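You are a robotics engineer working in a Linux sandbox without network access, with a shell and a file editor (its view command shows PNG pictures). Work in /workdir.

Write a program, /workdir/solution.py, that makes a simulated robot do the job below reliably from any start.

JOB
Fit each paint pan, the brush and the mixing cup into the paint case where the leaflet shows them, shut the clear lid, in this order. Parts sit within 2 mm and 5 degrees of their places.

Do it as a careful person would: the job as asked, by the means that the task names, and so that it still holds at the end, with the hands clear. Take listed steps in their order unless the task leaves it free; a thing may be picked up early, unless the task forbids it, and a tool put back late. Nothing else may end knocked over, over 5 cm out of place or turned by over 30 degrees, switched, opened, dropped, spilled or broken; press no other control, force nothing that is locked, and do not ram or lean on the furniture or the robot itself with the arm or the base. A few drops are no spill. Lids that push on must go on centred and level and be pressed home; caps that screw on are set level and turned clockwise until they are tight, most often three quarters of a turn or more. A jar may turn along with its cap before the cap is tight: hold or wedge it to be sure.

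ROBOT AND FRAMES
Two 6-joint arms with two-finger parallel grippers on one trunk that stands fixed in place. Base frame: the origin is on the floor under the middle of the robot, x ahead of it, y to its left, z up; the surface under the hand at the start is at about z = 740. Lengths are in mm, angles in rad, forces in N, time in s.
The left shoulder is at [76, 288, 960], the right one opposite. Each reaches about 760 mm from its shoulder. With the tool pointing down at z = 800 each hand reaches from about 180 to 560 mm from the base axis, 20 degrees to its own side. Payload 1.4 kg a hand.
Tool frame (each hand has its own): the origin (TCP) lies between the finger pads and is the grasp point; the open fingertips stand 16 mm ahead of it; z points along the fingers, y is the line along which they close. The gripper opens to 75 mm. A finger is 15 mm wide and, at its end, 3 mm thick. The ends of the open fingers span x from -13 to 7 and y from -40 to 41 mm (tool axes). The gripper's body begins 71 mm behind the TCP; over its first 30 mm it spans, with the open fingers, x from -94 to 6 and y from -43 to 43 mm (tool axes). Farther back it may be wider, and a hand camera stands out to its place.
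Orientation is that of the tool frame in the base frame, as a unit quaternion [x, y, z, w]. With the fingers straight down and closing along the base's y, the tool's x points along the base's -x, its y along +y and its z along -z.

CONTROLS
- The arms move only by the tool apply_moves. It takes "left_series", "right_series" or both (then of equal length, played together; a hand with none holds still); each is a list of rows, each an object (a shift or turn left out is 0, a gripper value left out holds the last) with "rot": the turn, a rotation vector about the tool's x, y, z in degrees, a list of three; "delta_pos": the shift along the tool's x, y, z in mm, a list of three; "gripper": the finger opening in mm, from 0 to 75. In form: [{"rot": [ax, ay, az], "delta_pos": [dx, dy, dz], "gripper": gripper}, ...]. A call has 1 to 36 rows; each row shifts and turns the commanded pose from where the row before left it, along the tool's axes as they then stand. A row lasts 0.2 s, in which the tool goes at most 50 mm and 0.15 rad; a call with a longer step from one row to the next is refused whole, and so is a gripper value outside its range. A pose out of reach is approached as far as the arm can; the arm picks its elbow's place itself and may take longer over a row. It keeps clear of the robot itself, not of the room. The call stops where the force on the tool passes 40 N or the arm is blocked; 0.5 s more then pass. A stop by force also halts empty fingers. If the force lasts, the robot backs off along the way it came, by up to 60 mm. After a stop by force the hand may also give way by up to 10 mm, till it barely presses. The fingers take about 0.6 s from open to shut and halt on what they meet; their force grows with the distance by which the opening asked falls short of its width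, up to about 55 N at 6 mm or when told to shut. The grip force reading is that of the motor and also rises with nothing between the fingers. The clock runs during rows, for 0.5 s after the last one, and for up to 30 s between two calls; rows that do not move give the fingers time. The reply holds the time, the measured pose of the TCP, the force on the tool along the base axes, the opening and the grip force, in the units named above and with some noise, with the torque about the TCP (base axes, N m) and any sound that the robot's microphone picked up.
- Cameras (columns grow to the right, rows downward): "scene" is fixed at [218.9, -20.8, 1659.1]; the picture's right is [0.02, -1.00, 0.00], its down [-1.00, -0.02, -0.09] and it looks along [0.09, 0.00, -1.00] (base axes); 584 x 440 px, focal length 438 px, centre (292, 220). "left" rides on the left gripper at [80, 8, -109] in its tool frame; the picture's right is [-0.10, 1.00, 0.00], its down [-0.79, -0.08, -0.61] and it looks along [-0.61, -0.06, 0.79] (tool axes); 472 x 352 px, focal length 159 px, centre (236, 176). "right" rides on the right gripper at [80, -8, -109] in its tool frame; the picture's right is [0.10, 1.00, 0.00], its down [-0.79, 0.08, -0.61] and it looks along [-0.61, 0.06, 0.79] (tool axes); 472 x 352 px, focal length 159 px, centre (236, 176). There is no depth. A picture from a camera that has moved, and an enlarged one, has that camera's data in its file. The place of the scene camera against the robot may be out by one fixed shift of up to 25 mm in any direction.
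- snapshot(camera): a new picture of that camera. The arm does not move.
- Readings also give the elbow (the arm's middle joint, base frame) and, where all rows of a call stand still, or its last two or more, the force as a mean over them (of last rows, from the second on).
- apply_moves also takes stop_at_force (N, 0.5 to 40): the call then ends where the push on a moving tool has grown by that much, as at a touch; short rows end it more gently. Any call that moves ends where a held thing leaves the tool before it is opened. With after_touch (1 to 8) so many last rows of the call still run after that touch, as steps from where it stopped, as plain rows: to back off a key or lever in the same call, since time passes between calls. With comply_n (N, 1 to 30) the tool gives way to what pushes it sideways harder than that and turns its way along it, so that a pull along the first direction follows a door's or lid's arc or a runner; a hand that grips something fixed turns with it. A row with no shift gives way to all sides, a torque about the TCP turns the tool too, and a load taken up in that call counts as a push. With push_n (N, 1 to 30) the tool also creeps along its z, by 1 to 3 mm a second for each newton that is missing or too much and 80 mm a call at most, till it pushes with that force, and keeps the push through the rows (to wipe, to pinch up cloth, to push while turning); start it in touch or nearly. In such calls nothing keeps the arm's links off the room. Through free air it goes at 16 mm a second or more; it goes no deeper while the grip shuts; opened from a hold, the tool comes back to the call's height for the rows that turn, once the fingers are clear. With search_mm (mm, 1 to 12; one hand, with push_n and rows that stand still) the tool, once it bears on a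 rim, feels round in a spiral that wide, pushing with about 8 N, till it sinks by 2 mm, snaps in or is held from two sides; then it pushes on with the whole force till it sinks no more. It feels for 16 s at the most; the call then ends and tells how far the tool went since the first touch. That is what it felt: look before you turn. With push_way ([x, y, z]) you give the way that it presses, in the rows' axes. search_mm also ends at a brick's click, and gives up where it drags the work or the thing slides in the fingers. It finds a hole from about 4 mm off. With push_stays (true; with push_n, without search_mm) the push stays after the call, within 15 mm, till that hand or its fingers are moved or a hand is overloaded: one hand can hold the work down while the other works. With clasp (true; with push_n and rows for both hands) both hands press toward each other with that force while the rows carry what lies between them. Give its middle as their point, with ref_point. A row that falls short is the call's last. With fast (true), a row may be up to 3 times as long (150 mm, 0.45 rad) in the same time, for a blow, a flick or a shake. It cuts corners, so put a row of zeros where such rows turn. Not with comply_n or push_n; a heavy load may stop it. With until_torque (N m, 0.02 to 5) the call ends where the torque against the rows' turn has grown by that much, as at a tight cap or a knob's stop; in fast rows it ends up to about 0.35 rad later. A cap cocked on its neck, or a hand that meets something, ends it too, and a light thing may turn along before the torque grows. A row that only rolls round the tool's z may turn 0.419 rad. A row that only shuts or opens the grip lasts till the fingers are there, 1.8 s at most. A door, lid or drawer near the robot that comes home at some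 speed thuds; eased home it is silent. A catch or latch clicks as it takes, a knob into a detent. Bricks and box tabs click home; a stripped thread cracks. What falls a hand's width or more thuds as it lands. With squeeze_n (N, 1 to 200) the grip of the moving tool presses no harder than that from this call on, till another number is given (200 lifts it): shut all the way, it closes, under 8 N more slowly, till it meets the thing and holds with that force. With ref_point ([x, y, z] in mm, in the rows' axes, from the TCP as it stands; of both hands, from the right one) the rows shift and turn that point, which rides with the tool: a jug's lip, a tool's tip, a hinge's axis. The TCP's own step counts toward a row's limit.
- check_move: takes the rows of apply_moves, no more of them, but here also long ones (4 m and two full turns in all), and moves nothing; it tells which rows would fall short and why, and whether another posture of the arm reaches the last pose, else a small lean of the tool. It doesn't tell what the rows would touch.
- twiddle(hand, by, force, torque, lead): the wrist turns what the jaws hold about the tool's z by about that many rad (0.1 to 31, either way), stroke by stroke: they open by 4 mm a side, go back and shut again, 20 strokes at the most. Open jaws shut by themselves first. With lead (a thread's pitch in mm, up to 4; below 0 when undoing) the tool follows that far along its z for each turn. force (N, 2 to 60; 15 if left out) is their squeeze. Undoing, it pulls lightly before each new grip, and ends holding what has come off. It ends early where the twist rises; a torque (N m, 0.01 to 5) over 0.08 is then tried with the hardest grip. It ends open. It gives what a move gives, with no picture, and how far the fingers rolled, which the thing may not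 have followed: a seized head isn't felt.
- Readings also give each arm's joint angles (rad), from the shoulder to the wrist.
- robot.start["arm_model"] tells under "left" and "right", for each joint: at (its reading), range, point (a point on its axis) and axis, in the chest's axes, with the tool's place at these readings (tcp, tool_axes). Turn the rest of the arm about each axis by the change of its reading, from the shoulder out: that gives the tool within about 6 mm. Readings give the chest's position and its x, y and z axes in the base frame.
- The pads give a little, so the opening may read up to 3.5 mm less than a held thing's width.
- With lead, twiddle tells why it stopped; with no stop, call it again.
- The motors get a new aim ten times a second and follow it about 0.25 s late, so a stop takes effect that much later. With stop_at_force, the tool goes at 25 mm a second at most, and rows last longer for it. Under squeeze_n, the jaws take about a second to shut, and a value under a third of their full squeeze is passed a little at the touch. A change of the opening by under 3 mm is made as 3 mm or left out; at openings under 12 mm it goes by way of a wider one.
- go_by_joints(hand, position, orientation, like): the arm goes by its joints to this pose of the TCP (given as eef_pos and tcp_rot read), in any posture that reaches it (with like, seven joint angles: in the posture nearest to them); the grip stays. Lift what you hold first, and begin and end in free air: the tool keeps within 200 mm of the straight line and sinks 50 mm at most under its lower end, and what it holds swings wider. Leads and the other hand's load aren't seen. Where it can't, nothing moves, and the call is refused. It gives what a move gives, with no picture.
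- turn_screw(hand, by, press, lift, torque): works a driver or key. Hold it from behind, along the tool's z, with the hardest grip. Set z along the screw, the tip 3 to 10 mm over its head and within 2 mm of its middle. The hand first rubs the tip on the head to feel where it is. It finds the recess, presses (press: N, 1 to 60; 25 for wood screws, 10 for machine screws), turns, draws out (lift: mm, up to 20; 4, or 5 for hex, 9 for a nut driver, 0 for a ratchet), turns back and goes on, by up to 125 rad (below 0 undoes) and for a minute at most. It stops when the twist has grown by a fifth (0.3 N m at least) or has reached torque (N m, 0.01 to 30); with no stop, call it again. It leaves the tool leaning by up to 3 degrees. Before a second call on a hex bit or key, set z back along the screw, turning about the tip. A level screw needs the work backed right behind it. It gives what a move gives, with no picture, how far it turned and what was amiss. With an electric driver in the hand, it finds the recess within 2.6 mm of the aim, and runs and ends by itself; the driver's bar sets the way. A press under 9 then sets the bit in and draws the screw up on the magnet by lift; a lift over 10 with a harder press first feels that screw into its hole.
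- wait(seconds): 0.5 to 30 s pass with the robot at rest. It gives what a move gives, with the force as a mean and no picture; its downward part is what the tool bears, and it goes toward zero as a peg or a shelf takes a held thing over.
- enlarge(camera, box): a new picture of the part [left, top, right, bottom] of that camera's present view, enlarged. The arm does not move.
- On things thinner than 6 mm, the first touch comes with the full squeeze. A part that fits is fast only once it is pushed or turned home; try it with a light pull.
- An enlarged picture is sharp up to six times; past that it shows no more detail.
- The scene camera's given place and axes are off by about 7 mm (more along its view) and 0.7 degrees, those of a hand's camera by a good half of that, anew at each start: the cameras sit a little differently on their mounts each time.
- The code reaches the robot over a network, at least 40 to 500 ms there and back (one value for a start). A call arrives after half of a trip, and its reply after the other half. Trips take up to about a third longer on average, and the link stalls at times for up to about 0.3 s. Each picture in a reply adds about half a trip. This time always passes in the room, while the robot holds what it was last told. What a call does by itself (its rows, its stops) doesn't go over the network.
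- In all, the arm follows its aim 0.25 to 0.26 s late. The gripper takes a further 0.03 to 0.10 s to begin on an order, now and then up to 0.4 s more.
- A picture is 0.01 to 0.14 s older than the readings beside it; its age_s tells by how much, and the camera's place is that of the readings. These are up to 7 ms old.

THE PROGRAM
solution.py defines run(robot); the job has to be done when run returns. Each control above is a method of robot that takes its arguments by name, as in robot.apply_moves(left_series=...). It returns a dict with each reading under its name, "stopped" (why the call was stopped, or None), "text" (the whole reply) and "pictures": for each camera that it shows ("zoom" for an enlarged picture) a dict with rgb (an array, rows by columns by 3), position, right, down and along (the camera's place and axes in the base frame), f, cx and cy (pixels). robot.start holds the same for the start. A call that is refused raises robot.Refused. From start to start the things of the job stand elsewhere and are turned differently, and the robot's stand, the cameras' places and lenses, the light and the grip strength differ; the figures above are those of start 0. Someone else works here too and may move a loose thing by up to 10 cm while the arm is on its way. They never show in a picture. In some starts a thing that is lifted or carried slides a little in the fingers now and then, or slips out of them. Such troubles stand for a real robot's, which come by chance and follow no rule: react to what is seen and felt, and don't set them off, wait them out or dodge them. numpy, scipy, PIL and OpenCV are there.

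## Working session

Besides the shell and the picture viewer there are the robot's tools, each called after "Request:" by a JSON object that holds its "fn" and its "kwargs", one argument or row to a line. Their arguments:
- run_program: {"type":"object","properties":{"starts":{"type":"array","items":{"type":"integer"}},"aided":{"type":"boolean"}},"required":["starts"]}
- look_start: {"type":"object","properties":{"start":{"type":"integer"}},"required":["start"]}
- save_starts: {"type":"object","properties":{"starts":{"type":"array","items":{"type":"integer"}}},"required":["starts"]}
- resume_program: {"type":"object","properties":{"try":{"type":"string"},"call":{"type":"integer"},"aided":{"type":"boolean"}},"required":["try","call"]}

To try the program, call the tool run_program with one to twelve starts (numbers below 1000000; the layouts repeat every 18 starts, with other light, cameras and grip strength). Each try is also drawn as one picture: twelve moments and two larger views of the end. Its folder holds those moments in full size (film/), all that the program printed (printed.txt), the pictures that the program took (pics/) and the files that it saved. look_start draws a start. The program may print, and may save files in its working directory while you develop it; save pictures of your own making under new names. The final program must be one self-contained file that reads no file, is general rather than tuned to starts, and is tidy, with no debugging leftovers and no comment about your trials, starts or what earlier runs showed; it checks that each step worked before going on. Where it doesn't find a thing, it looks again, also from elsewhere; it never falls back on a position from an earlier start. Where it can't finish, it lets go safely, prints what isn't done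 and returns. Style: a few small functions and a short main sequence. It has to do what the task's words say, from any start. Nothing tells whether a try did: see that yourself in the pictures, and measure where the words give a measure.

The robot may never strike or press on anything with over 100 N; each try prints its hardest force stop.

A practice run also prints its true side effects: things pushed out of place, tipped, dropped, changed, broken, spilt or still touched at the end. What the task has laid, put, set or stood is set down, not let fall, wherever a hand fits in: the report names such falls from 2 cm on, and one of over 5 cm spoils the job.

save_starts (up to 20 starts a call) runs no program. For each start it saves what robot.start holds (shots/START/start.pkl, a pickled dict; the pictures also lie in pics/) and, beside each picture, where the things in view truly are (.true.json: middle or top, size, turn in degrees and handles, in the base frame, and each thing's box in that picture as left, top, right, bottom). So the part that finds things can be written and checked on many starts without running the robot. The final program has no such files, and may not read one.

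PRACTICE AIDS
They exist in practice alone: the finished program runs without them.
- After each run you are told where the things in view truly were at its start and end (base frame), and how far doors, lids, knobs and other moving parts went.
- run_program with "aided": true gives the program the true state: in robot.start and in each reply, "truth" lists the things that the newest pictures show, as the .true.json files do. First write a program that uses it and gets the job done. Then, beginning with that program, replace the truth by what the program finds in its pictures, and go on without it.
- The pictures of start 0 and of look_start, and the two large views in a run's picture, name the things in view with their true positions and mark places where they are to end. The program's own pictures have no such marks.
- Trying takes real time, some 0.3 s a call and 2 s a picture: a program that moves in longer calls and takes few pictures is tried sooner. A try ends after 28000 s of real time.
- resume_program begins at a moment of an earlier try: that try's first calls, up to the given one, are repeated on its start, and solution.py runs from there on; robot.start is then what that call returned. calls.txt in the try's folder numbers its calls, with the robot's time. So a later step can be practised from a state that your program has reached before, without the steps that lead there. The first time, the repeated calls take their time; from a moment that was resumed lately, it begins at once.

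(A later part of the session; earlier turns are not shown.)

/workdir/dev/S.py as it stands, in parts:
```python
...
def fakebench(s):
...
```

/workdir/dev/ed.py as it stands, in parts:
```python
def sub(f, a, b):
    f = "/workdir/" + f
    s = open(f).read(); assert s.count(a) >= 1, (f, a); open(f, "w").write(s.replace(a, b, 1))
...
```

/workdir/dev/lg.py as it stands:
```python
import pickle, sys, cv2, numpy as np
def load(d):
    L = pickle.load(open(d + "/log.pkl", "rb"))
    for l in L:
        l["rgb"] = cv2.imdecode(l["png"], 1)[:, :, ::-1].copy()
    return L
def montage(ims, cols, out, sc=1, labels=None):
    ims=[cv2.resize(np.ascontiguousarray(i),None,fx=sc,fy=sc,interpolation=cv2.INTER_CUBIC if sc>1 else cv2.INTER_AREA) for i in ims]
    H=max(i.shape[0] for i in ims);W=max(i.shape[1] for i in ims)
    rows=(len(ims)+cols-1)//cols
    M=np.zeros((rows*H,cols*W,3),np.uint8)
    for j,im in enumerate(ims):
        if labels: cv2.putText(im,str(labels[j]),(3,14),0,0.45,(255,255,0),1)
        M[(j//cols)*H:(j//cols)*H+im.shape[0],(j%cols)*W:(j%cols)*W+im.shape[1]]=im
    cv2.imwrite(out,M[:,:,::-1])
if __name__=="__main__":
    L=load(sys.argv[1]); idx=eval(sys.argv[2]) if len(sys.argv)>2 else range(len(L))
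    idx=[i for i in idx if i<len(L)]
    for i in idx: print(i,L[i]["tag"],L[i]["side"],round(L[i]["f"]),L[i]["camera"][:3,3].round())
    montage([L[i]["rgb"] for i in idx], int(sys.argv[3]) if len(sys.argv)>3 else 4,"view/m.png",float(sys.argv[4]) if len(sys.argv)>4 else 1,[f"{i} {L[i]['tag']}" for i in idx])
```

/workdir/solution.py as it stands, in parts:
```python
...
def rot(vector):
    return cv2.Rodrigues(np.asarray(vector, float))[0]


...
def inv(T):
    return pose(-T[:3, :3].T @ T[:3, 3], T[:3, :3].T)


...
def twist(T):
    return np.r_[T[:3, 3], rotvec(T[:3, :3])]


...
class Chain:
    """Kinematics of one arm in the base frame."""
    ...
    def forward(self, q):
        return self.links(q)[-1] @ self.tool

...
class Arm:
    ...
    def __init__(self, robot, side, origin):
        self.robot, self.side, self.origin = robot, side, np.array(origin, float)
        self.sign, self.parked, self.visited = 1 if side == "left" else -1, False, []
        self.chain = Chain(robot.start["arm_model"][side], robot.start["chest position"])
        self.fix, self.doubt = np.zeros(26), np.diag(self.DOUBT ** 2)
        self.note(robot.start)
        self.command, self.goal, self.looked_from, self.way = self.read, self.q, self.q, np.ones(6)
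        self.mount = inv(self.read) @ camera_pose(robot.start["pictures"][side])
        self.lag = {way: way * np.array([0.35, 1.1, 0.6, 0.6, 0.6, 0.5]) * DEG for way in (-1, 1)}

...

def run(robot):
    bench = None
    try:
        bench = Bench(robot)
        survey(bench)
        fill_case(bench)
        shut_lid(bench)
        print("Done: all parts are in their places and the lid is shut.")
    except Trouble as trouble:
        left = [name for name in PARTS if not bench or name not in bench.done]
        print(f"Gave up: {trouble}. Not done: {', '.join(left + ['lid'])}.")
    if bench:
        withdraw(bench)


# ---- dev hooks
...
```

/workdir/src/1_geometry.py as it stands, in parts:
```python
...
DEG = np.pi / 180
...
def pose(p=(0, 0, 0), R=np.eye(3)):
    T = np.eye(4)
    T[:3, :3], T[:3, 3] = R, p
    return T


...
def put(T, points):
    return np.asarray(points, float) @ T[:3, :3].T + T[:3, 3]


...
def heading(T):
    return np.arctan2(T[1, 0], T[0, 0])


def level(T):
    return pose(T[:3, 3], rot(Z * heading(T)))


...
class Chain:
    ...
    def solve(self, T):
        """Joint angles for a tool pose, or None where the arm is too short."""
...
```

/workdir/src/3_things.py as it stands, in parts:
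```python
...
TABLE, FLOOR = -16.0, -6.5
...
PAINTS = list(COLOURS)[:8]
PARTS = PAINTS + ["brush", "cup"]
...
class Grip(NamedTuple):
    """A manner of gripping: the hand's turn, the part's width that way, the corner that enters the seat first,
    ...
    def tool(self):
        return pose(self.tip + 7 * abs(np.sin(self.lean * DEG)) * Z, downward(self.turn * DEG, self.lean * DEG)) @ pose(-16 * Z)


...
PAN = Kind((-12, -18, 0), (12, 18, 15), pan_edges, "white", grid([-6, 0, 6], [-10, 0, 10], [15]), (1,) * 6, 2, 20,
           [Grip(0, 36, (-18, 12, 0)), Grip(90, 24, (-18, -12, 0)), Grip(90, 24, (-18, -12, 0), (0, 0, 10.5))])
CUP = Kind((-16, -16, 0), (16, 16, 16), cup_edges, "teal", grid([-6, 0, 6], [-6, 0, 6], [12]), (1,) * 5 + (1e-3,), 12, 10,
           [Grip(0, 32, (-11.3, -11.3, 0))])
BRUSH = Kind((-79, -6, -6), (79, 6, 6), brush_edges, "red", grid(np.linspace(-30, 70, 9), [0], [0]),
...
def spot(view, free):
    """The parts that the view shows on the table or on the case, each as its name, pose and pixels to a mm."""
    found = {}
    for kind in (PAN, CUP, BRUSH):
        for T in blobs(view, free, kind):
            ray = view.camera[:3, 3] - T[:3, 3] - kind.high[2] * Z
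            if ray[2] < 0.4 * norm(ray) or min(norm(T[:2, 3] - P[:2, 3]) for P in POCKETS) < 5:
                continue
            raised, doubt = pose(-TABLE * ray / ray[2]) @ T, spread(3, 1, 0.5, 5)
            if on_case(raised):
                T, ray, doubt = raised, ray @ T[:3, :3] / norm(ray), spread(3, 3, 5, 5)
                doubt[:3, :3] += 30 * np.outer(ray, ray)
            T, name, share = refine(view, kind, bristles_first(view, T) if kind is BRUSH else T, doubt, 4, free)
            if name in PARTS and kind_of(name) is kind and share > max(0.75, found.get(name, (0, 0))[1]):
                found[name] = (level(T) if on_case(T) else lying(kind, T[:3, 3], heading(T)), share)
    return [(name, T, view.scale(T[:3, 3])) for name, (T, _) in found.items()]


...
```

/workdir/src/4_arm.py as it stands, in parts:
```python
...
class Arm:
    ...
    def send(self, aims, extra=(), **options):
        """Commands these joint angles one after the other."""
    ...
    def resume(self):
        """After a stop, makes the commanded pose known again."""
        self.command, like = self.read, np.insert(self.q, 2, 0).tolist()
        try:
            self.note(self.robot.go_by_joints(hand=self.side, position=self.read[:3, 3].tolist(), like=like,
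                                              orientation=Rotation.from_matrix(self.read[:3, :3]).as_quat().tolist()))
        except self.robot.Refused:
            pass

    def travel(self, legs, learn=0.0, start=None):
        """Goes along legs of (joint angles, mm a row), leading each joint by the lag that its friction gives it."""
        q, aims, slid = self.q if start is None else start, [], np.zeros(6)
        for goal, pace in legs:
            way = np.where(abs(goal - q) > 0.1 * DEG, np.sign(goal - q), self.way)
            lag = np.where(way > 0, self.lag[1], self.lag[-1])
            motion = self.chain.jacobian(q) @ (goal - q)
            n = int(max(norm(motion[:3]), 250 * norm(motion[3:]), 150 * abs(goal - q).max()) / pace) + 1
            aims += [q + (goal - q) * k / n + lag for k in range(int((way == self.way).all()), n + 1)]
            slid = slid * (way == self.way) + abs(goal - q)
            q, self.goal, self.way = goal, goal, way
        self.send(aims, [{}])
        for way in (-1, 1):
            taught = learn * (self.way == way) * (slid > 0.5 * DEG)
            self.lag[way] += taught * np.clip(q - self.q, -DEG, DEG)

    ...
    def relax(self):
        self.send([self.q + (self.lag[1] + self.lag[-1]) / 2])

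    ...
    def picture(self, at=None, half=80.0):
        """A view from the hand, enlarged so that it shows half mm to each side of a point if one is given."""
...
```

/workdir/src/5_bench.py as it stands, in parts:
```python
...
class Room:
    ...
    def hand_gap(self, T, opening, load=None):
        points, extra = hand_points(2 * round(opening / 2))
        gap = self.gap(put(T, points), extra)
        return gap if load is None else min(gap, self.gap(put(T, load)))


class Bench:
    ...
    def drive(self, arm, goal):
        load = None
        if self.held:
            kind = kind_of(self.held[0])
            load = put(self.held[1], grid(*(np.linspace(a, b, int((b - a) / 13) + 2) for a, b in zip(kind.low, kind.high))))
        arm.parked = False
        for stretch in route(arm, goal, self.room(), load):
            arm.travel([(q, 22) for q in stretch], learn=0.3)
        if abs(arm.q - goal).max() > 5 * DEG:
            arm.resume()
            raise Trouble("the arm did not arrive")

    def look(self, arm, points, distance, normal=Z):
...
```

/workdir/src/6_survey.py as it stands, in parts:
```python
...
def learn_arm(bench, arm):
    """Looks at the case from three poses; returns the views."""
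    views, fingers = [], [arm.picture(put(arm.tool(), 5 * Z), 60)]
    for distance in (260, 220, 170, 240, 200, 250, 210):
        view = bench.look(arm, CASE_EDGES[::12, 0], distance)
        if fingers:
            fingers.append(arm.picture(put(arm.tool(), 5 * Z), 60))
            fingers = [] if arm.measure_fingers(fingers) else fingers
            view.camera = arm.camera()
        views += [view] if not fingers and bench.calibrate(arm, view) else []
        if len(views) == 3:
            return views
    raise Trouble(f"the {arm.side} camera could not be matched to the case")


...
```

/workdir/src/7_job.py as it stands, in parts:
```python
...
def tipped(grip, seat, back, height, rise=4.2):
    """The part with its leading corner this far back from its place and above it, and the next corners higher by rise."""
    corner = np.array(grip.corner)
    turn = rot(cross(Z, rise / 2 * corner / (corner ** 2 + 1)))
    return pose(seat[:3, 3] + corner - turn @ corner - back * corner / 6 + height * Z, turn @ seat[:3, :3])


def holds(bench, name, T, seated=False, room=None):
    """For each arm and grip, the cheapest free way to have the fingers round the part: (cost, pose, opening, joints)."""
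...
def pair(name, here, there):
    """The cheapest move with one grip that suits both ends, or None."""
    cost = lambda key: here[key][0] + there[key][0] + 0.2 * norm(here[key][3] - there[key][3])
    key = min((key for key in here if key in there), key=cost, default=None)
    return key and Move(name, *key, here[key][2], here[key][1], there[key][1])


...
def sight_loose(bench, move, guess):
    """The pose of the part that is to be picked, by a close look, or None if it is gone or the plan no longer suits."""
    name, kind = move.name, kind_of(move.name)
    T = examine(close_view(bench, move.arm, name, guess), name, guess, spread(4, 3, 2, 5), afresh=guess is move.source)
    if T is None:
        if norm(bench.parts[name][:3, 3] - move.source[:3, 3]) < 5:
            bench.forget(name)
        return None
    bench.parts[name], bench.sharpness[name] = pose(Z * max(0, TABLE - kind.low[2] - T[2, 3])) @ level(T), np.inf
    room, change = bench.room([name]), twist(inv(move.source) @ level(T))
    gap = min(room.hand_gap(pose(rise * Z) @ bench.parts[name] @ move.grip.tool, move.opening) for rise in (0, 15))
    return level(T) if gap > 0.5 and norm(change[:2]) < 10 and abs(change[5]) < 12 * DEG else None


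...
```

View /workdir/view/m.png

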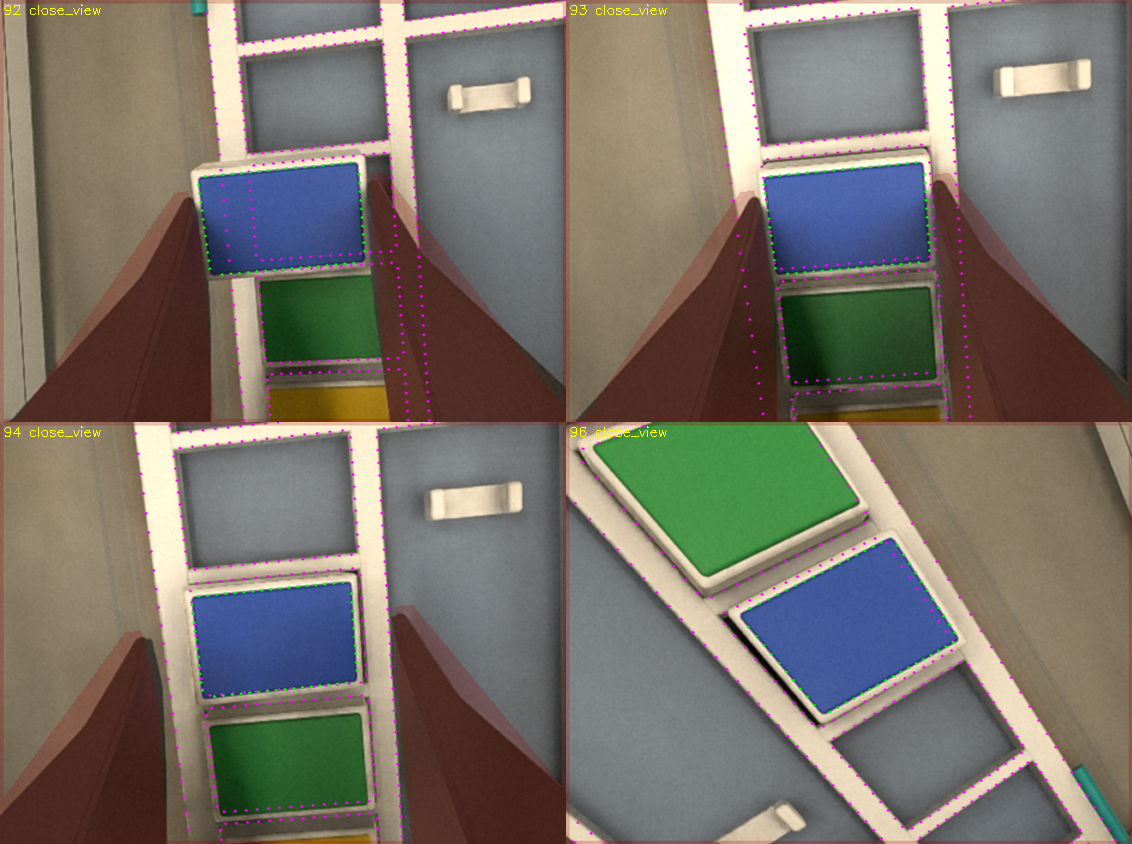

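```bash
cd /workdir && cat > dev/t_lag.py <<'EOF'
exec(open("/workdir/dev/S.py").read())
for run in sys.argv[1:]:
    S = pickle.load(open(f"runs/{run}/sends.pkl", "rb"))
    for a, s in zip(S, S[1:]):
        if "release" in s["tag"] and "insert" in s["tag"]:
            m = (s["lag"][1] + s["lag"][-1]) / 2
            print(run, round(s["t"]), s["side"][0], "q", (a["q"][1:4] / DEG).round(), "+", (s["lag"][1] / DEG).round(1), "-", (s["lag"][-1] / DEG).round(1), "J.mean", (s["J"] @ m)[:3].round(1), "moved", (s["J"] @ (s["q0"] - a["q"]))[:3].round(1), ((s["q0"] - a["q"]) / DEG).round(1)[1:5])
EOF
python dev/t_lag.py 019_start17 019_start10 017_start4 018_start0 | cut -c5-230 | sed 's/  */ /g'
python - <<'EOF'
exec(open("/workdir/dev/S.py").read())
S = pickle.load(open(f"runs/019_start17/sends.pkl", "rb"))
for s in S:
    if 568 < s["t"] < 704 and s["side"] == "left": print(round(s["t"]), s["tag"][-28:], (s["goal"][1:4] / DEG).round(), "miss", ((s["goal"] - s["q"]) / DEG).round(1), s["way"][1:4], (s["lag"][1][1:4] / DEG).round(1), (s["lag"][-1][1:4] / DEG).round(1))
EOF
```

```text
start17 350 l q [49. 85. 14.] + [0.4 1.7 0.8 0.2 0.7 0.6] - [-0.3 -1.6 -0.3 -1.4 -0.7 -0.7] J.mean [ 0.7 -0.9 -1. ] moved [0.6 0.4 1.5] [-0.2 -0. 0. 0.3]
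start17 408 l q [71. 40. 66.] + [ 0.4 1.8 0.9 -0. 0.5 0.6] - [-0.3 -1.5 -0.4 -1.4 -0.7 -0.8] J.mean [ 1.3 -1.1 -2. ] moved [1.1 0.5 2.8] [-0.1 -0.5 0.3 -0.2]
start17 512 l q [70. 42. 59.] + [ 0.5 1.8 0.9 -0.1 0.6 0.6] - [-0.3 -1.4 -0.6 -1.4 -0.8 -0.9] J.mean [ 1.6 -1.7 -2.3] moved [1.8 0.1 1.4] [ 0.2 -0.8 0.3 -0. ]
start17 568 l q [70. 43. 56.] + [ 0.5 1.8 0.7 -0. 0.6 0.7] - [-0.3 -1.5 -0.7 -1.2 -1. -0.9] J.mean [ 1.6 -1.9 -1.2] moved [1.1 0.9 1.6] [-0. -0.3 0.2 0. ]
start17 703 l q [73. 43. 57.] + [0.6 1.5 1.1 0. 0.6 0.8] - [-0.1 -1.6 -0.4 -1.3 -1. -0.8] J.mean [ 0.1 -2.7 -0.3] moved [2.8 0.4 6.2] [-0.1 -1.1 0.7 -0.1]
start10 143 l q [54. 73. 52.] + [0.3 1.5 0.3 0.7 0.6 0.3] - [-0.4 -1.3 -1. -0.6 -0.7 -0.6] J.mean [ 1.3 -0.2 0.5] moved [1. 0.3 0.7] [-0.1 -0. -0.1 -0.1]
start10 193 l q [57. 67. 56.] + [0.3 1.5 0.4 0.7 0.6 0.3] - [-0.3 -1.1 -1. -0.6 -0.7 -0.7] J.mean [ 0.9 -0.3 -0.3] moved [1.2 0.8 0.5] [-0.1 0. -0.2 -0. ]
start10 252 l q [53. 75. 46.] + [0.5 1.6 0.3 0.7 0.7 0.3] - [-0.3 -1.2 -0.8 -0.7 -0.7 -0.8] J.mean [ 0.7 -1. -0.5] moved [1.6 0.3 0.9] [-0.1 -0. -0.2 -0.1]
start10 303 l q [67. 48. 66.] + [0.4 1.4 0.4 0.8 0.7 0.4] - [-0.2 -1. -1. -0.6 -0.6 -0.8] J.mean [ 0.3 -0.9 -0.4] moved [0.9 0.6 0.4] [ 0. -0.1 0. -0.1]
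start10 358 l q [71. 40. 69.] + [0.4 1.6 0.4 0.8 0.6 0.4] - [-0.2 -1. -1.1 -0.7 -0.6 -0.8] J.mean [ 0. -1.1 -1. ] moved [ 2.3 -0.3 0.5] [-0.2 0.3 -0.7 0.2]
start10 411 r q [59. 61. 45.] + [0.2 1.7 0.4 0.6 0.8 0.5] - [-0.5 -1.3 -0.9 -0.5 -0.7 -0.8] J.mean [ 1.2 -0.7 -0.6] moved [-0.8 0.6 -0.5] [ 0.1 -0. 0. -0. ]
start10 448 r q [62. 56. 53.] + [0.2 2. 0.1 0.8 0.8 0.5] - [-0.4 -1.3 -1.2 -0.3 -0.7 -0.7] J.mean [ 1.3 -0.5 -0.5] moved [-0.8 0.1 -0.8] [0.1 0.1 0. 0. ]
start10 519 l q [69. 43. 55.] + [0.3 1.5 0.8 0.7 0.6 0.2] - [-0.2 -1.3 -1.1 -0.9 -0.4 -0.6] J.mean [ 0.6 -0.5 -0.5] moved [0.8 0.6 0.5] [-0.1 0.2 -0.2 -0.1]
start10 558 l q [60. 64. 59.] + [0.4 1.5 0.5 0.5 0.9 0.3] - [-0.2 -1.4 -0.8 -0.7 -0.4 -0.5] J.mean [ 0.9 -0.6 0.1] moved [0.5 0.6 0.5] [-0. -0.1 0.1 -0.1]
start10 652 r q [58. 66. 51.] + [0.3 1.7 0.6 0.7 0.8 0.6] - [-0.4 -1.4 -1.4 -0.5 -0.7 -0.8] J.mean [1.5 0.4 0.6] moved [ 0.6 -0.3 1.8] [-0.1 -0.2 0.3 -0.2]
start4 188 l q [50. 80. 36.] + [0.3 1.3 0.6 0.8 0.7 0.5] - [-0.2 -1.1 -0.9 -0.8 -0.8 -0.7] J.mean [ 0.5 -0.5 -0.1] moved [ 0. -0.2 0.7] [-0. -0.1 0.1 0.1]
start4 233 l q [57. 66. 49.] + [0.2 1.4 0.5 0.7 0.4 0.4] - [-0.2 -1.1 -1. -0.6 -0.7 -0.9] J.mean [ 0.6 -0.7 0.1] moved [1.2 0.3 1.5] [-0.1 -0.1 -0. 0.2]
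start4 344 l q [54. 72. 40.] + [0.3 1.5 0.4 0.8 0.4 0.4] - [-0.2 -1.1 -0.8 -0.6 -0.5 -0.9] J.mean [ 0.3 -0.5 -0.5] moved [1.9 0. 1.8] [-0.1 -0.2 -0.1 0.1]
start4 389 l q [58. 64. 45.] + [0.2 1.4 0.7 0.8 0.4 0.3] - [-0.3 -1.3 -1. -0.7 -0.6 -1. ] J.mean [ 0.5 -0.3 0.2] moved [ 1.2 -0.2 1.2] [-0. -0.2 0.1 -0. ]
start4 451 l q [61. 57. 47.] + [0.1 1.2 0.7 0.8 0.5 0.1] - [-0.4 -1.2 -1. -0.8 -0.7 -1. ] J.mean [1.7 0.7 0.5] moved [ 1.2 -0.2 1.3] [-0.1 -0.1 -0. -0. ]
start4 501 r q [61. 58. 55.] + [0.3 1.5 0.4 0.8 0.4 0.5] - [-0.4 -1.2 -1.4 -0.6 -0.6 -0.8] J.mean [1.5 1.1 0.8] moved [-0.5 0.3 -0.3] [ 0.1 -0.1 0.1 0.2]
start4 564 l q [65. 51. 43.] + [0.1 1.3 0.6 0.9 0.4 0.1] - [-0.4 -0.9 -1. -0.7 -0.8 -1.1] J.mean [ 1.1 0.8 -0.7] moved [ 2.4 -0.6 1.5] [ 0.2 -0.6 0. 0.1]
start4 626 l q [65. 53. 35.] + [0. 1.1 0.6 1. 0.4 0.1] - [-0.5 -1. -1. -0.6 -0.8 -1. ] J.mean [1.8 1.3 0.6] moved [ 1.2 -0.3 1.2] [ 0.1 -0.3 0.1 0. ]
start4 738 r q [61. 60. 53.] + [0.2 1.6 0.4 0.6 0.4 0.4] - [-0.6 -0.8 -1.3 -0.6 -0.5 -0.9] J.mean [ 2.3 -0.5 -1.2] moved [ 0.8 -0.3 0.5] [ 0. -0.1 0. -0.1]
start4 790 r q [55. 72. 52.] + [0.3 1.6 0.2 0.6 0.5 0.3] - [-0.6 -0.9 -1.3 -0.5 -0.6 -0.9] J.mean [ 2.2 -0.3 -0.3] moved [ 0.7 -0.8 0.7] [-0.1 -0. 0.1 -0.1]
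start0 341 l q [51. 80. 50.] + [0.6 1. 1.2 0.4 0.7 0.6] - [-0.2 -1.6 -0.7 -1.1 -0.7 -0.6] J.mean [ 0.2 -1.4 1.1] moved [ 0.9 -0. 0.5] [-0.1 -0.1 -0.1 0. ]
start0 391 l q [54. 74. 53.] + [0.5 1. 1. 0.4 0.7 0.5] - [-0.2 -1.6 -0.4 -0.7 -0.6 -0.6] J.mean [-0.6 -0.8 0.8] moved [ 1.8 -0.4 0.6] [-0.1 0. -0.3 0.1]
start0 604 r q [56. 68. 43.] + [0.6 1.3 0.6 0.7 0.9 1. ] - [-0.1 -1.1 -1.1 -1.2 -0.7 -0.4] J.mean [0.1 2.7 0.1] moved [ 0.4 0.2 -0.1] [ 0.1 -0.1 -0. 0. ]
start0 670 l q [62. 57. 61.] + [0.4 0.8 1. 0.3 0.6 0.4] - [-0.3 -1.5 -0.3 -0.8 -0.7 -0.7] J.mean [ 0. -0.5 1.4] moved [1. 0.7 0.9] [-0.1 -0.1 0.1 -0.1]
start0 738 l q [68. 46. 66.] + [0.4 0.8 1.3 0.3 0.6 0.4] - [-0.3 -1.9 -0.5 -1. -0.8 -0.8] J.mean [ 0.6 -1.4 2.7] moved [ 2.2 -1. 5.1] [ 0. -1.3 0.8 -0.1]
start0 789 l q [63. 55. 54.] + [0.4 0.8 1.4 0.3 0.6 0.4] - [-0.3 -2.1 -0.4 -1. -0.7 -0.8] J.mean [ 0.3 -1.2 3.4] moved [ 1.2 -0.4 2.5] [-0.1 -0.4 0.3 -0.2]
start0 830 l q [69. 42. 61.] + [0.5 0.5 1.7 0.2 0.7 0.4] - [-0.2 -2.1 -0.2 -1.2 -0.6 -0.7] J.mean [ 0.2 -1.4 3.3] moved [0.8 0.1 2.3] [ 0.1 -0.8 0.6 -0.1]
start0 907 r q [51. 80. 49.] + [0.7 1.9 0.3 0.6 1.4 1.2] - [ 0. -1.4 -1.3 -0.6 -0.7 -0.3] J.mean [0.9 3. 0.3] moved [ 0.2 -0.2 0.1] [ 0.1 -0.1 0.1 0.2]
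start0 991 r q [60. 62. 59.] + [0.7 1.7 0.4 0.1 1.2 1.2] - [ 0.1 -1.2 -1. -0.9 -0.7 -0.3] J.mean [ 0.1 3.6 -1. ] moved [-0.6 -0.2 -0.7] [-0.1 0.4 -0.3 -0.1]
start0 1049 r q [44. 93. 40.] + [ 0.7 1.5 0.9 -0.3 1.3 1.1] - [ 0. -1.3 -0.7 -1.4 -0.5 -0.4] J.mean [ 1.8 2.7 -1.3] moved [ 1. -0. 0.9] [ 0.1 -0.3 0.2 -0.1]
575 look/go/drive [52. 58. 48.] miss [ 0.1 -0.7  1.1 -0.5  0.   0.2] [-1.  1. -1.] [ 1.8  0.7 -0. ] [-1.5 -0.7 -1.2]
591 look/go/drive [28. 97. 25.] miss [ 0.7  0.1  0.5 -0.2 -0.1 -0. ] [-1.  1. -1.] [ 1.8  1.  -0. ] [-1.7 -0.7 -1.4]
602 look/go/drive [ 37.  97. -10.] miss [-0.2 -0.3  0.1 -0.4  0.3  0.2] [ 1.  1. -1.] [ 1.8  1.1 -0. ] [-1.7 -0.7 -1.5]
611 look/go/drive [55. 57. 44.] miss [ 0.  -0.4  0.3  0.2  0.  -0.1] [ 1. -1.  1.] [ 1.7  1.2 -0. ] [-1.7 -0.7 -1.6]
625 look/go/drive [51. 73. 13.] miss [ 0.  -0.3  0.3 -0.1  0.2  0.1] [-1.  1. -1.] [1.6 1.2 0. ] [-1.7 -0.6 -1.6]
632 look/go/drive [51. 66. 54.] miss [ 0.1  0.3  0.5 -0.  -0.1  0.3] [-1. -1.  1.] [1.6 1.3 0. ] [-1.7 -0.6 -1.6]
648 pick/go/drive [ 40. 100.  44.] miss [ 0.1  0.2 -0.1  0.3  0.2  0.2] [-1.  1. -1.] [1.6 1.3 0. ] [-1.7 -0.4 -1.6]
653 carry/pick/lower [ 45. 101.  38.] miss [ 0.1 -0.4 -0.3  0.1  0.3 -0. ] [ 1.  1. -1.] [1.6 1.2 0. ] [-1.6 -0.4 -1.5]
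657 carry/pick/lower [ 45. 101.  39.] miss [-0.1  0.  -0.3  0.3 -0.  -0.1] [ 1.  1. -1.] [1.5 1.1 0. ] [-1.6 -0.4 -1.5]
662 carry/pick/follow [ 40. 100.  44.] miss [-0.2  0.   0.3 -0.3  0.1 -0.2] [-1. -1.  1.] [1.5 1.  0. ] [-1.6 -0.4 -1.4]
682 insert/go/drive [64. 59. 43.] miss [-0.   0.   0.   0.2 -0.5  0.3] [ 1. -1. -1.] [1.5 1.  0. ] [-1.6 -0.4 -1.4]
687 insert/slide_in/lower [67. 58. 42.] miss [-0.1 -0.1  0.2 -0.  -0.2 -0.1] [ 1.  1. -1.] [1.5 1.  0. ] [-1.6 -0.4 -1.3]
689 carry/insert/slide_in [67. 58. 45.] miss [-0.1 -0.1 -0.2  2.5 -0.6 -0.4] [1. 1. 1.] [1.5 1.1 0. ] [-1.6 -0.4 -1.3]
692 carry/insert/slide_in [67. 58. 45.] miss [-0.1 -0.1 -0.   2.7  4.2 -0.7] [1. 1. 1.] [1.5 1.1 0. ] [-1.6 -0.4 -1.3]
694 carry/insert/slide_in [68. 58. 44.] miss [-0.1  0.7  0.1  1.6  2.6 -0.6] [ 1.  1. -1.] [1.5 1.1 0. ] [-1.6 -0.4 -1.3]
698 carry/insert/slide_in [73. 43. 57.] miss [0.1 0.3 0.4 0.  0.9 0.1] [ 1. -1.  1.] [1.5 1.1 0. ] [-1.6 -0.4 -1.3]
703 insert/release/follow [71. 41. 61.] miss [ 0.  -0.6  0.8 -0.1 -0.1 -0.1] [-1.  1.  1.] [1.5 1.1 0. ] [-1.6 -0.4 -1.3]
```

```bash
cd /workdir && ls runs/019_start17 | head -20; grep -nE " (69[4-9]|70[0-4])\.[0-9]" runs/019_start17/calls.txt | cut -c1-400 | head -20; head -5 runs/019_start17/calls.txt | cut -c1-300
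```

```text
calls.txt
film
film.png
log.pkl
pics
printed.txt
sends.pkl
solution.py
273:273 697.5 s apply_moves
274:274 697.7 s enlarge
275:275 698.9 s apply_moves
276:276 700.7 s apply_moves
277:277 702.8 s apply_moves
278:278 703.1 s enlarge
279:279 704.7 s apply_moves
1 0.6 s enlarge
2 2.9 s apply_moves
3 10.9 s apply_moves
4 14.1 s apply_moves
5 14.3 s snapshot
```

```bash
cd /workdir && python - <<'EOF'
exec(open("/workdir/dev/S.py").read())
S = pickle.load(open(f"runs/019_start17/sends.pkl", "rb"))
a = [s for s in S if 697 < s["t"] < 698.5][0]
m = (a["lag"][1] + a["lag"][-1]) / 2
open("dev/x1.py", "w").write(f'''
def run(robot):
    np.set_printoptions(precision=2, suppress=True, linewidth=200)
    ch = Chain(MODEL, [0.2, -0.2, 960.1])
    def show(tag, r): print(tag, r["left_eef_pos"], (np.array(r["left_joint angles"]) / DEG).round(2), r["left_wrist_force"], r["left_torque"], r["left_opening"])
    show("start", robot.start)
    show("wait", robot.wait(seconds=1))
    cmd, q, m = np.array({a["cmd"].tolist()}), np.array({a["q"].tolist()}), np.array({m.tolist()})
    print("cmd", cmd / DEG, ch.forward(cmd)[:3, 3], "q", q / DEG, ch.forward(q)[:3, 3], "relax", ch.forward(q + m)[:3, 3])
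    step = twist(inv(ch.forward(cmd)) @ ch.forward(q + m))
    for k in range(4):
        show("relax", robot.apply_moves(left_series=[dict(delta_pos=(step[:3] @ rot(step[3:] * k / 4) / 4).tolist(), rot=(step[3:] / 4 / DEG).tolist())]))
    show("open", robot.apply_moves(left_series=[dict(gripper=44), {{}}], squeeze_n=10))
    show("wait", robot.wait(seconds=1))
''' + "MODEL = " + repr(pickle.load(open("shots/17/start.pkl", "rb"))["arm_model"]["left"]) + "\n")
print(pickle.load(open("shots/17/start.pkl", "rb"))["chest position"])
EOF
cat src/1_*.py dev/x1.py > solution.py
```

```text
[-0.1, 0.1, 960.1]
```

Request:
{"fn": "resume_program", "kwargs": {
  "try": "019_start17",
  "call": 274,
  "aided": true
}}

```text
start 17: the program ran to its end; ended at 707 s after 7 calls; force stops 0; side effects: none; picture: runs/020_start17/film.png
truly, at the start (base frame, mm): red paint pan middle [633.0, -203.0, 747.0], turned 163.0 degrees; orange paint pan middle [415.0, 197.0, 747.0], turned -80.0 degrees; yellow paint pan middle [486.0, -123.0, 747.0], turned 175.0 degrees; green paint pan middle [602.0, 303.0, 747.0], turned 25.0 degrees; blue paint pan middle [429.0, 371.0, 747.0], turned 100.0 degrees; purple paint pan middle [389.0, 3.0, 747.0], turned -86.0 degrees; brown paint pan middle [518.0, 291.0, 747.0], turned 49.0 degrees; black paint pan middle [481.0, 165.0, 747.0], turned 45.0 degrees; paint brush middle [428.0, 283.0, 746.0], turned -35.0 degrees; mixing cup middle [718.0, -247.0, 748.0], turned 65.0 degrees; clear lid middle [651.0, 100.0, 787.0], turned to 130.0 degrees (shut 0.0, open 130.0); paint case middle [565.0, 100.0, 749.0], turned -90.0 degrees
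truly, at the end (base frame, mm): red paint pan middle [585.0, 199.0, 756.0], turned -91.0 degrees; orange paint pan middle [585.0, 171.0, 756.0], turned 90.0 degrees; yellow paint pan middle [585.0, 142.0, 756.0], turned 90.0 degrees; green paint pan middle [585.0, 115.0, 756.0], turned -90.0 degrees; blue paint pan middle [585.0, 87.0, 756.0], turned -90.0 degrees; purple paint pan middle [389.0, 3.0, 747.0], turned -86.0 degrees; brown paint pan middle [518.0, 291.0, 747.0], turned 49.0 degrees; black paint pan middle [481.0, 165.0, 747.0], turned 45.0 degrees; paint brush middle [428.0, 283.0, 746.0], turned -35.0 degrees; mixing cup middle [718.0, -247.0, 748.0], turned 65.0 degrees; clear lid middle [650.0, 101.0, 787.0], turned to 130.0 degrees (shut 0.0, open 130.0); paint case middle [565.0, 101.0, 749.0], turned -90.0 degrees; leaflet middle [774.0, 185.0, 873.0], turned -94.0 degrees
truly, parts that move: clear lid turns from 0 (shut) to 130 (open) degrees: 130 at the start, 130 to 130 on the way, 130 at the end
start [585.7, 91.6, 777.0] [ 10.89  73.11   0.    42.8   57.12  66.52 104.28] [-14.0, 2.6, 3.4] [-0.07, -0.1, -0.08] 35.5
wait [585.8, 91.6, 777.0] [ 10.89  73.11   0.    42.8   57.12  66.52 104.28] [-14.3, 3.0, 4.0] [-0.09, -0.09, -0.09] 35.5
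cmd [ 11.53  74.85  42.88  57.11  67.99 105.18] [578.98  90.29 757.81] q [ 10.9   73.09  42.85  57.07  66.44 104.33] [585.7   91.2  777.12] relax [585.75  88.5  776.8 ]
relax [585.8, 91.5, 777.3] [ 10.89  73.11   0.    42.8   57.12  66.52 104.39] [-13.3, 2.1, 3.0] [-0.06, -0.07, -0.07] 35.5
relax [585.5, 91.5, 777.4] [ 10.89  73.4    0.    42.    57.81  66.58 104.28] [-14.3, 2.7, 1.3] [-0.09, -0.04, -0.05] 35.5
relax [585.7, 91.6, 777.7] [ 10.89  73.4    0.    42.    57.81  66.58 104.28] [-9.4, 1.0, 1.1] [-0.06, -0.01, 0.01] 35.5
relax [586.4, 91.7, 778.1] [ 10.89  73.51   0.    41.83  57.93  66.52 104.28] [6.7, -1.8, 0.5] [0.07, 0.08, 0.02] 35.5
open [586.4, 92.4, 777.9] [ 10.77  73.4    0.    41.88  57.81  66.52 104.28] [0.2, 0.3, 0.6] [0.0, 0.03, 0.01] 44.5
wait [586.4, 92.4, 777.9] [ 10.77  73.4    0.    41.88  57.81  66.52 104.28] [-1.0, 0.0, 0.2] [0.01, -0.01, 0.0] 44.5
```

```bash
cd /workdir && python - <<'EOF'
s = open("dev/x1.py").read()
i, j = s.index("    step = twist"), s.index("MODEL = ")
s = s[:i] + '''    C = [ch.forward(cmd)]
    def to(qq, n, **o):
        T = ch.forward(qq); step = twist(inv(C[0]) @ T); C[0] = T
        return robot.apply_moves(left_series=[dict(delta_pos=(step[:3] @ rot(step[3:] * k / n) / n).tolist(), rot=(step[3:] / n / DEG).tolist(), **o) for k in range(n)] + [{}])
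    show("relax 6 rows", to(q + m, 6))
    show("open", to(q + m, 3, gripper=44))
    up = q + np.array([0, -7, 8, -3, 0, 0]) * DEG
    show("up", to(up, 15))
    for j, lag in ((1, 1.5), (2, 0.7), (3, 0.65)):
        e = np.eye(6)[j] * DEG
        for n in (1, 2, 4, 8):
            to(up - 3 * e, 5); a = to(up + lag * e, 10); b = to(up - 0.8 * lag * e, n)
            print(j, n, np.subtract(b["left_eef_pos"], a["left_eef_pos"]), np.subtract(b["left_joint angles"], a["left_joint angles"]) / DEG)
''' + s[j:]
open("dev/x1.py", "w").write(s)
EOF
cat src/1_*.py dev/x1.py > solution.py
```

```text
(no output)
```

Request:
{"fn": "resume_program", "kwargs": {
  "try": "019_start17",
  "call": 274
}}

```text
start 17: the program ran to its end; ended at 787 s after 40 calls; force stops 0; side effects: none; picture: runs/021_start17/film.png
truly, at the start (base frame, mm): red paint pan middle [633.0, -203.0, 747.0], turned 163.0 degrees; orange paint pan middle [415.0, 197.0, 747.0], turned -80.0 degrees; yellow paint pan middle [486.0, -123.0, 747.0], turned 175.0 degrees; green paint pan middle [602.0, 303.0, 747.0], turned 25.0 degrees; blue paint pan middle [429.0, 371.0, 747.0], turned 100.0 degrees; purple paint pan middle [389.0, 3.0, 747.0], turned -86.0 degrees; brown paint pan middle [518.0, 291.0, 747.0], turned 49.0 degrees; black paint pan middle [481.0, 165.0, 747.0], turned 45.0 degrees; paint brush middle [428.0, 283.0, 746.0], turned -35.0 degrees; mixing cup middle [718.0, -247.0, 748.0], turned 65.0 degrees; clear lid middle [651.0, 100.0, 787.0], turned to 130.0 degrees (shut 0.0, open 130.0); paint case middle [565.0, 100.0, 749.0], turned -90.0 degrees
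truly, at the end (base frame, mm): red paint pan middle [584.0, 199.0, 756.0], turned -91.0 degrees; orange paint pan middle [585.0, 171.0, 756.0], turned 90.0 degrees; yellow paint pan middle [585.0, 142.0, 756.0], turned 90.0 degrees; green paint pan middle [584.0, 115.0, 756.0], turned -90.0 degrees; blue paint pan middle [584.0, 87.0, 756.0], turned -90.0 degrees; purple paint pan middle [389.0, 3.0, 747.0], turned -86.0 degrees; brown paint pan middle [518.0, 291.0, 747.0], turned 49.0 degrees; black paint pan middle [481.0, 165.0, 747.0], turned 45.0 degrees; paint brush middle [428.0, 283.0, 746.0], turned -35.0 degrees; clear lid middle [650.0, 101.0, 787.0], turned to 130.0 degrees (shut 0.0, open 130.0); paint case middle [564.0, 101.0, 749.0], turned -90.0 degrees; leaflet middle [774.0, 185.0, 873.0], turned -94.0 degrees
truly, parts that move: clear lid turns from 0 (shut) to 130 (open) degrees: 130 at the start, 130 to 130 on the way, 130 at the end
start [585.5, 91.4, 777.0] [ 10.89  73.11   0.    42.8   57.12  66.52 104.28] [-13.5, 3.1, 3.1] [-0.07, -0.1, -0.11] 35.5
wait [585.6, 91.4, 777.0] [ 10.89  73.11   0.    42.8   57.12  66.52 104.28] [-14.8, 2.7, 3.3] [-0.06, -0.09, -0.05] 35.5
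cmd [ 11.53  74.85  42.88  57.11  67.99 105.18] [578.98  90.29 757.81] q [ 10.9   73.09  42.85  57.07  66.44 104.33] [585.7   91.2  777.12] relax [585.75  88.5  776.8 ]
relax 6 rows [586.7, 91.6, 778.2] [ 10.77  73.63   0.    41.6   57.93  66.29 104.28] [9.7, -1.3, 0.8] [0.08, 0.04, 0.05] 35.5
open [586.5, 91.9, 778.2] [ 10.77  73.63   0.    41.71  57.93  66.18 104.28] [-0.6, 0.2, -1.1] [-0.01, 0.02, -0.01] 44.5
up [577.5, 93.7, 791.3] [ 10.71  68.3    0.    49.27  55.29  66.18 104.28] [13.5, -1.5, -2.2] [-0.05, 0.09, -0.02] 44.5
1 1 [ 0.2 -0.5  1.5] [ 0.11 -0.23  0.    0.    0.    0.    0.06]
1 2 [ 0.1 -0.2  0.5] [ 0.11 -0.11  0.   -0.11  0.11  0.    0.06]
1 4 [0.1 0.1 1.6] [ 0.   -0.17  0.    0.11  0.    0.    0.  ]
1 8 [ 0.2 -0.3  1.6] [ 0.11 -0.11  0.    0.    0.11  0.    0.06]
2 1 [-0.2 -0.3  0.2] [ 0.   -0.11  0.    0.17  0.    0.    0.  ]
2 2 [-0.1 -0.1  0.2] [ 0.   -0.11  0.    0.11 -0.11  0.    0.  ]
2 4 [ 1.7 -0.8  2.4] [ 0.   -0.11  0.   -0.34  0.    0.    0.  ]
2 8 [0.  0.2 0.1] [ 0.   -0.11  0.    0.06  0.    0.    0.  ]
3 1 [0.2 0.1 0. ] [0. 0. 0. 0. 0. 0. 0.]
3 2 [-0.7  0.   0.1] [0.   0.   0.   0.06 0.11 0.   0.06]
3 4 [-0.3  0.6 -0.2] [-0.11  0.    0.    0.    0.23  0.   -0.06]
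3 8 [-0.1  0.4 -0.1] [0.   0.   0.   0.   0.11 0.   0.  ]
```

```bash
cd /workdir && python - <<'EOF'
exec(open("dev/ed.py").read())
f="src/4_arm.py"
sub(f,"""        self.send([self.q + (self.lag[1] + self.lag[-1]) / 2])""","""        \"\"\"Takes the push off the joints little by little.\"\"\"
        self.send(np.linspace(self.goal + self.lead(self.way), self.q + (self.lag[1] + self.lag[-1]) / 2, 7)[1:])""")
sub(f,"""            lag = np.where(way > 0, self.lag[1], self.lag[-1])
""","")
sub(f,"* k / n + lag for k","* k / n + self.lead(way) for k")
sub(f,"""    def travel(self,""","""    def lead(self, way):
        return np.where(way > 0, self.lag[1], self.lag[-1])

    def travel(self,""")
sub(f,'''"""After a stop, makes the commanded pose known again."""''','''"""Commands the pose that is read, so that the commanded pose is known: at the start and after a stop."""''')
f="src/6_survey.py"
sub(f,"""    views, fingers = [], [arm.picture(put(arm.tool(), 5 * Z), 60)]
""","""    arm.resume()
    views, fingers = [], [arm.picture(put(arm.tool(), 5 * Z), 60)]
""")
f="src/1_geometry.py"
sub(f,"""def level(T):
    return pose(T[:3, 3], rot(Z * heading(T)))
""","""def level(T, pivot=0.0):
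    \"\"\"The pose set upright about the point at this height on its axis.\"\"\"
    return pose(put(T, pivot * Z) - pivot * Z, rot(Z * heading(T)))
""")
f="src/3_things.py"
sub(f,"found[name] = (level(T) if","found[name] = (level(T, kind.high[2] / 2) if")
sub(f,"""           [Grip(0, 36, (-18, 12, 0)), Grip(90, 24, (-18, -12, 0)), Grip(90, 24, (-18, -12, 0), (0, 0, 10.5))])""",
"""           [Grip(*way, (0, 0, z)) for way in ((0, 36, (-18, 12, 0)), (90, 24, (-18, -12, 0))) for z in (7.5, 10.5)])""")
sub(f,"""           [Grip(0, 32, (-11.3, -11.3, 0))])""","""           [Grip(0, 32, (-11.3, -11.3, 0), (0, 0, z)) for z in (7.5, 11)])""")
f="src/7_job.py"
sub(f,"""    bench.parts[name], bench.sharpness[name] = pose(Z * max(0, TABLE - kind.low[2] - T[2, 3])) @ level(T), np.inf
    room, change = bench.room([name]), twist(inv(move.source) @ level(T))
""","""    T = level(T, kind.high[2] / 2)
    bench.parts[name], bench.sharpness[name] = pose(Z * max(0, TABLE - kind.low[2] - T[2, 3])) @ T, np.inf
    room, change = bench.room([name]), twist(inv(move.source) @ T)
""")
sub(f,"    return level(T) if gap > 0.5","    return T if gap > 0.5")
EOF
cat > dev/t_regrip.py <<'EOF'
exec(open("/workdir/dev/S.py").read())
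import time
for s in eval(sys.argv[1]):
    b = fakebench(s); out = []
    for name in PARTS:
        seat = b.seats[name]; bad = []
        if name in ("red", "blue", "black", "brush", "cup"):
            states = [(0, 0, 0, 0), (1.5, 0, 4, 0), (-1.5, 0, 4, 0), (0, 1.5, 3, 0), (0, -1.5, 3, 0), (4, 2, 6.5, 5), (-4, 2, 6.5, -5), (7, -5, 6.5, 15), (-10, -5, 6.5, 15)]
            if name == "brush": states = [(0, 0, 0, 0), (0, 5, 0, 0), (0, -5, 1, 0), (6, 0, 5, 3), (-10, 0, -2.5, 0), (10, 0, -2.5, 0), (-15, 0, 4, 5), (15, 0, 4, 0)]
            for st in states:
                b.parts[name] = pose(st[:3]) @ seat @ pose(R=rot(Z * st[3] * DEG))
                here = holds(b, name, b.parts[name]); there = holds(b, name, seat, True)
                if not here: bad.append(st)
                elif not pair(name, here, there): bad.append(("detour", st))
            if bad: out.append((name, bad))
        b.parts[name] = seat; b.done.add(name)
    print(s, out, flush=True)
EOF
time python dev/t_regrip.py "(17, 6, 1, 3, 0)"
```

```text
17 [('blue', [(0, 0, 0, 0), (1.5, 0, 4, 0), (0, 1.5, 3, 0), (0, -1.5, 3, 0)]), ('black', [(0, 0, 0, 0), (1.5, 0, 4, 0), (-1.5, 0, 4, 0), (0, 1.5, 3, 0), (0, -1.5, 3, 0)]), ('brush', [(-10, 0, -2.5, 0), (10, 0, -2.5, 0), (15, 0, 4, 0)])]
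6 [('brush', [(-10, 0, -2.5, 0), (10, 0, -2.5, 0), (15, 0, 4, 0)])]
1 [('brush', [(-10, 0, -2.5, 0), (10, 0, -2.5, 0), (15, 0, 4, 0)])]
3 [('brush', [(-10, 0, -2.5, 0), (10, 0, -2.5, 0), (15, 0, 4, 0)])]
0 [('brush', [(-10, 0, -2.5, 0), (10, 0, -2.5, 0), (15, 0, 4, 0)])]
real	3m11.645s
user	3m3.137s
sys	0m2.439s
```

```bash
cd /workdir && python - <<'EOF'
exec(open("/workdir/dev/S.py").read())
b = fakebench(17)
print((b.arms[0].chain.range / DEG).round().T)
for name, prev in (("blue", 4), ("black", 7)):
    for n in PAINTS[:prev]: b.parts[n] = b.seats[n]
    room = b.room([name])
    for arm in b.arms:
        for k in (0, 1):
            for lean in (-36, -22, 0, 22, 36):
                P = pose([1.5, 0, 4]) @ b.seats[name] @ pose(R=rot(Z * np.pi * k)); g = PAN.grips[0]._replace(lean=lean)
                out = []
                for G in (P @ g.tool, tipped(g, b.seats[name] @ pose(R=rot(Z * np.pi * k)), 0, 5.5, 1) @ g.tool):
                    q = arm.chain.solve(pose(arm.origin) @ G)
                    out.append(None if q is None else ((q / DEG).round().astype(int).tolist(), round(room.hand_gap(G, 44), 1)))
                if out != [None, None]: print(name, arm.side, k, lean, out)
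EOF
```

```text
[[-148.  -88.    2.  -88.    2. -118.]
 [ 173.  118.  175.   88.  178.  118.]]
blue left 0 -36 [([8, 78, 39, 58, 54, 100], np.float64(-10.3)), ([7, 75, 46, 52, 52, 99], np.float64(-9.8))]
blue left 0 -22 [([11, 79, 28, 68, 68, 102], np.float64(2.5)), ([11, 74, 40, 59, 66, 102], np.float64(3.9))]
blue left 1 36 [([15, 80, 23, 66, 55, -72], np.float64(3.2)), ([15, 72, 39, 56, 53, -72], np.float64(6.3))]
black left 0 -36 [([16, 85, 24, 59, 56, 110], np.float64(-10.3)), ([16, 79, 38, 50, 54, 110], np.float64(-9.9))]
black right 1 -36 [([17, 86, 22, 60, 56, 110], np.float64(3.0)), ([18, 81, 31, 56, 59, 111], np.float64(6.5))]
```

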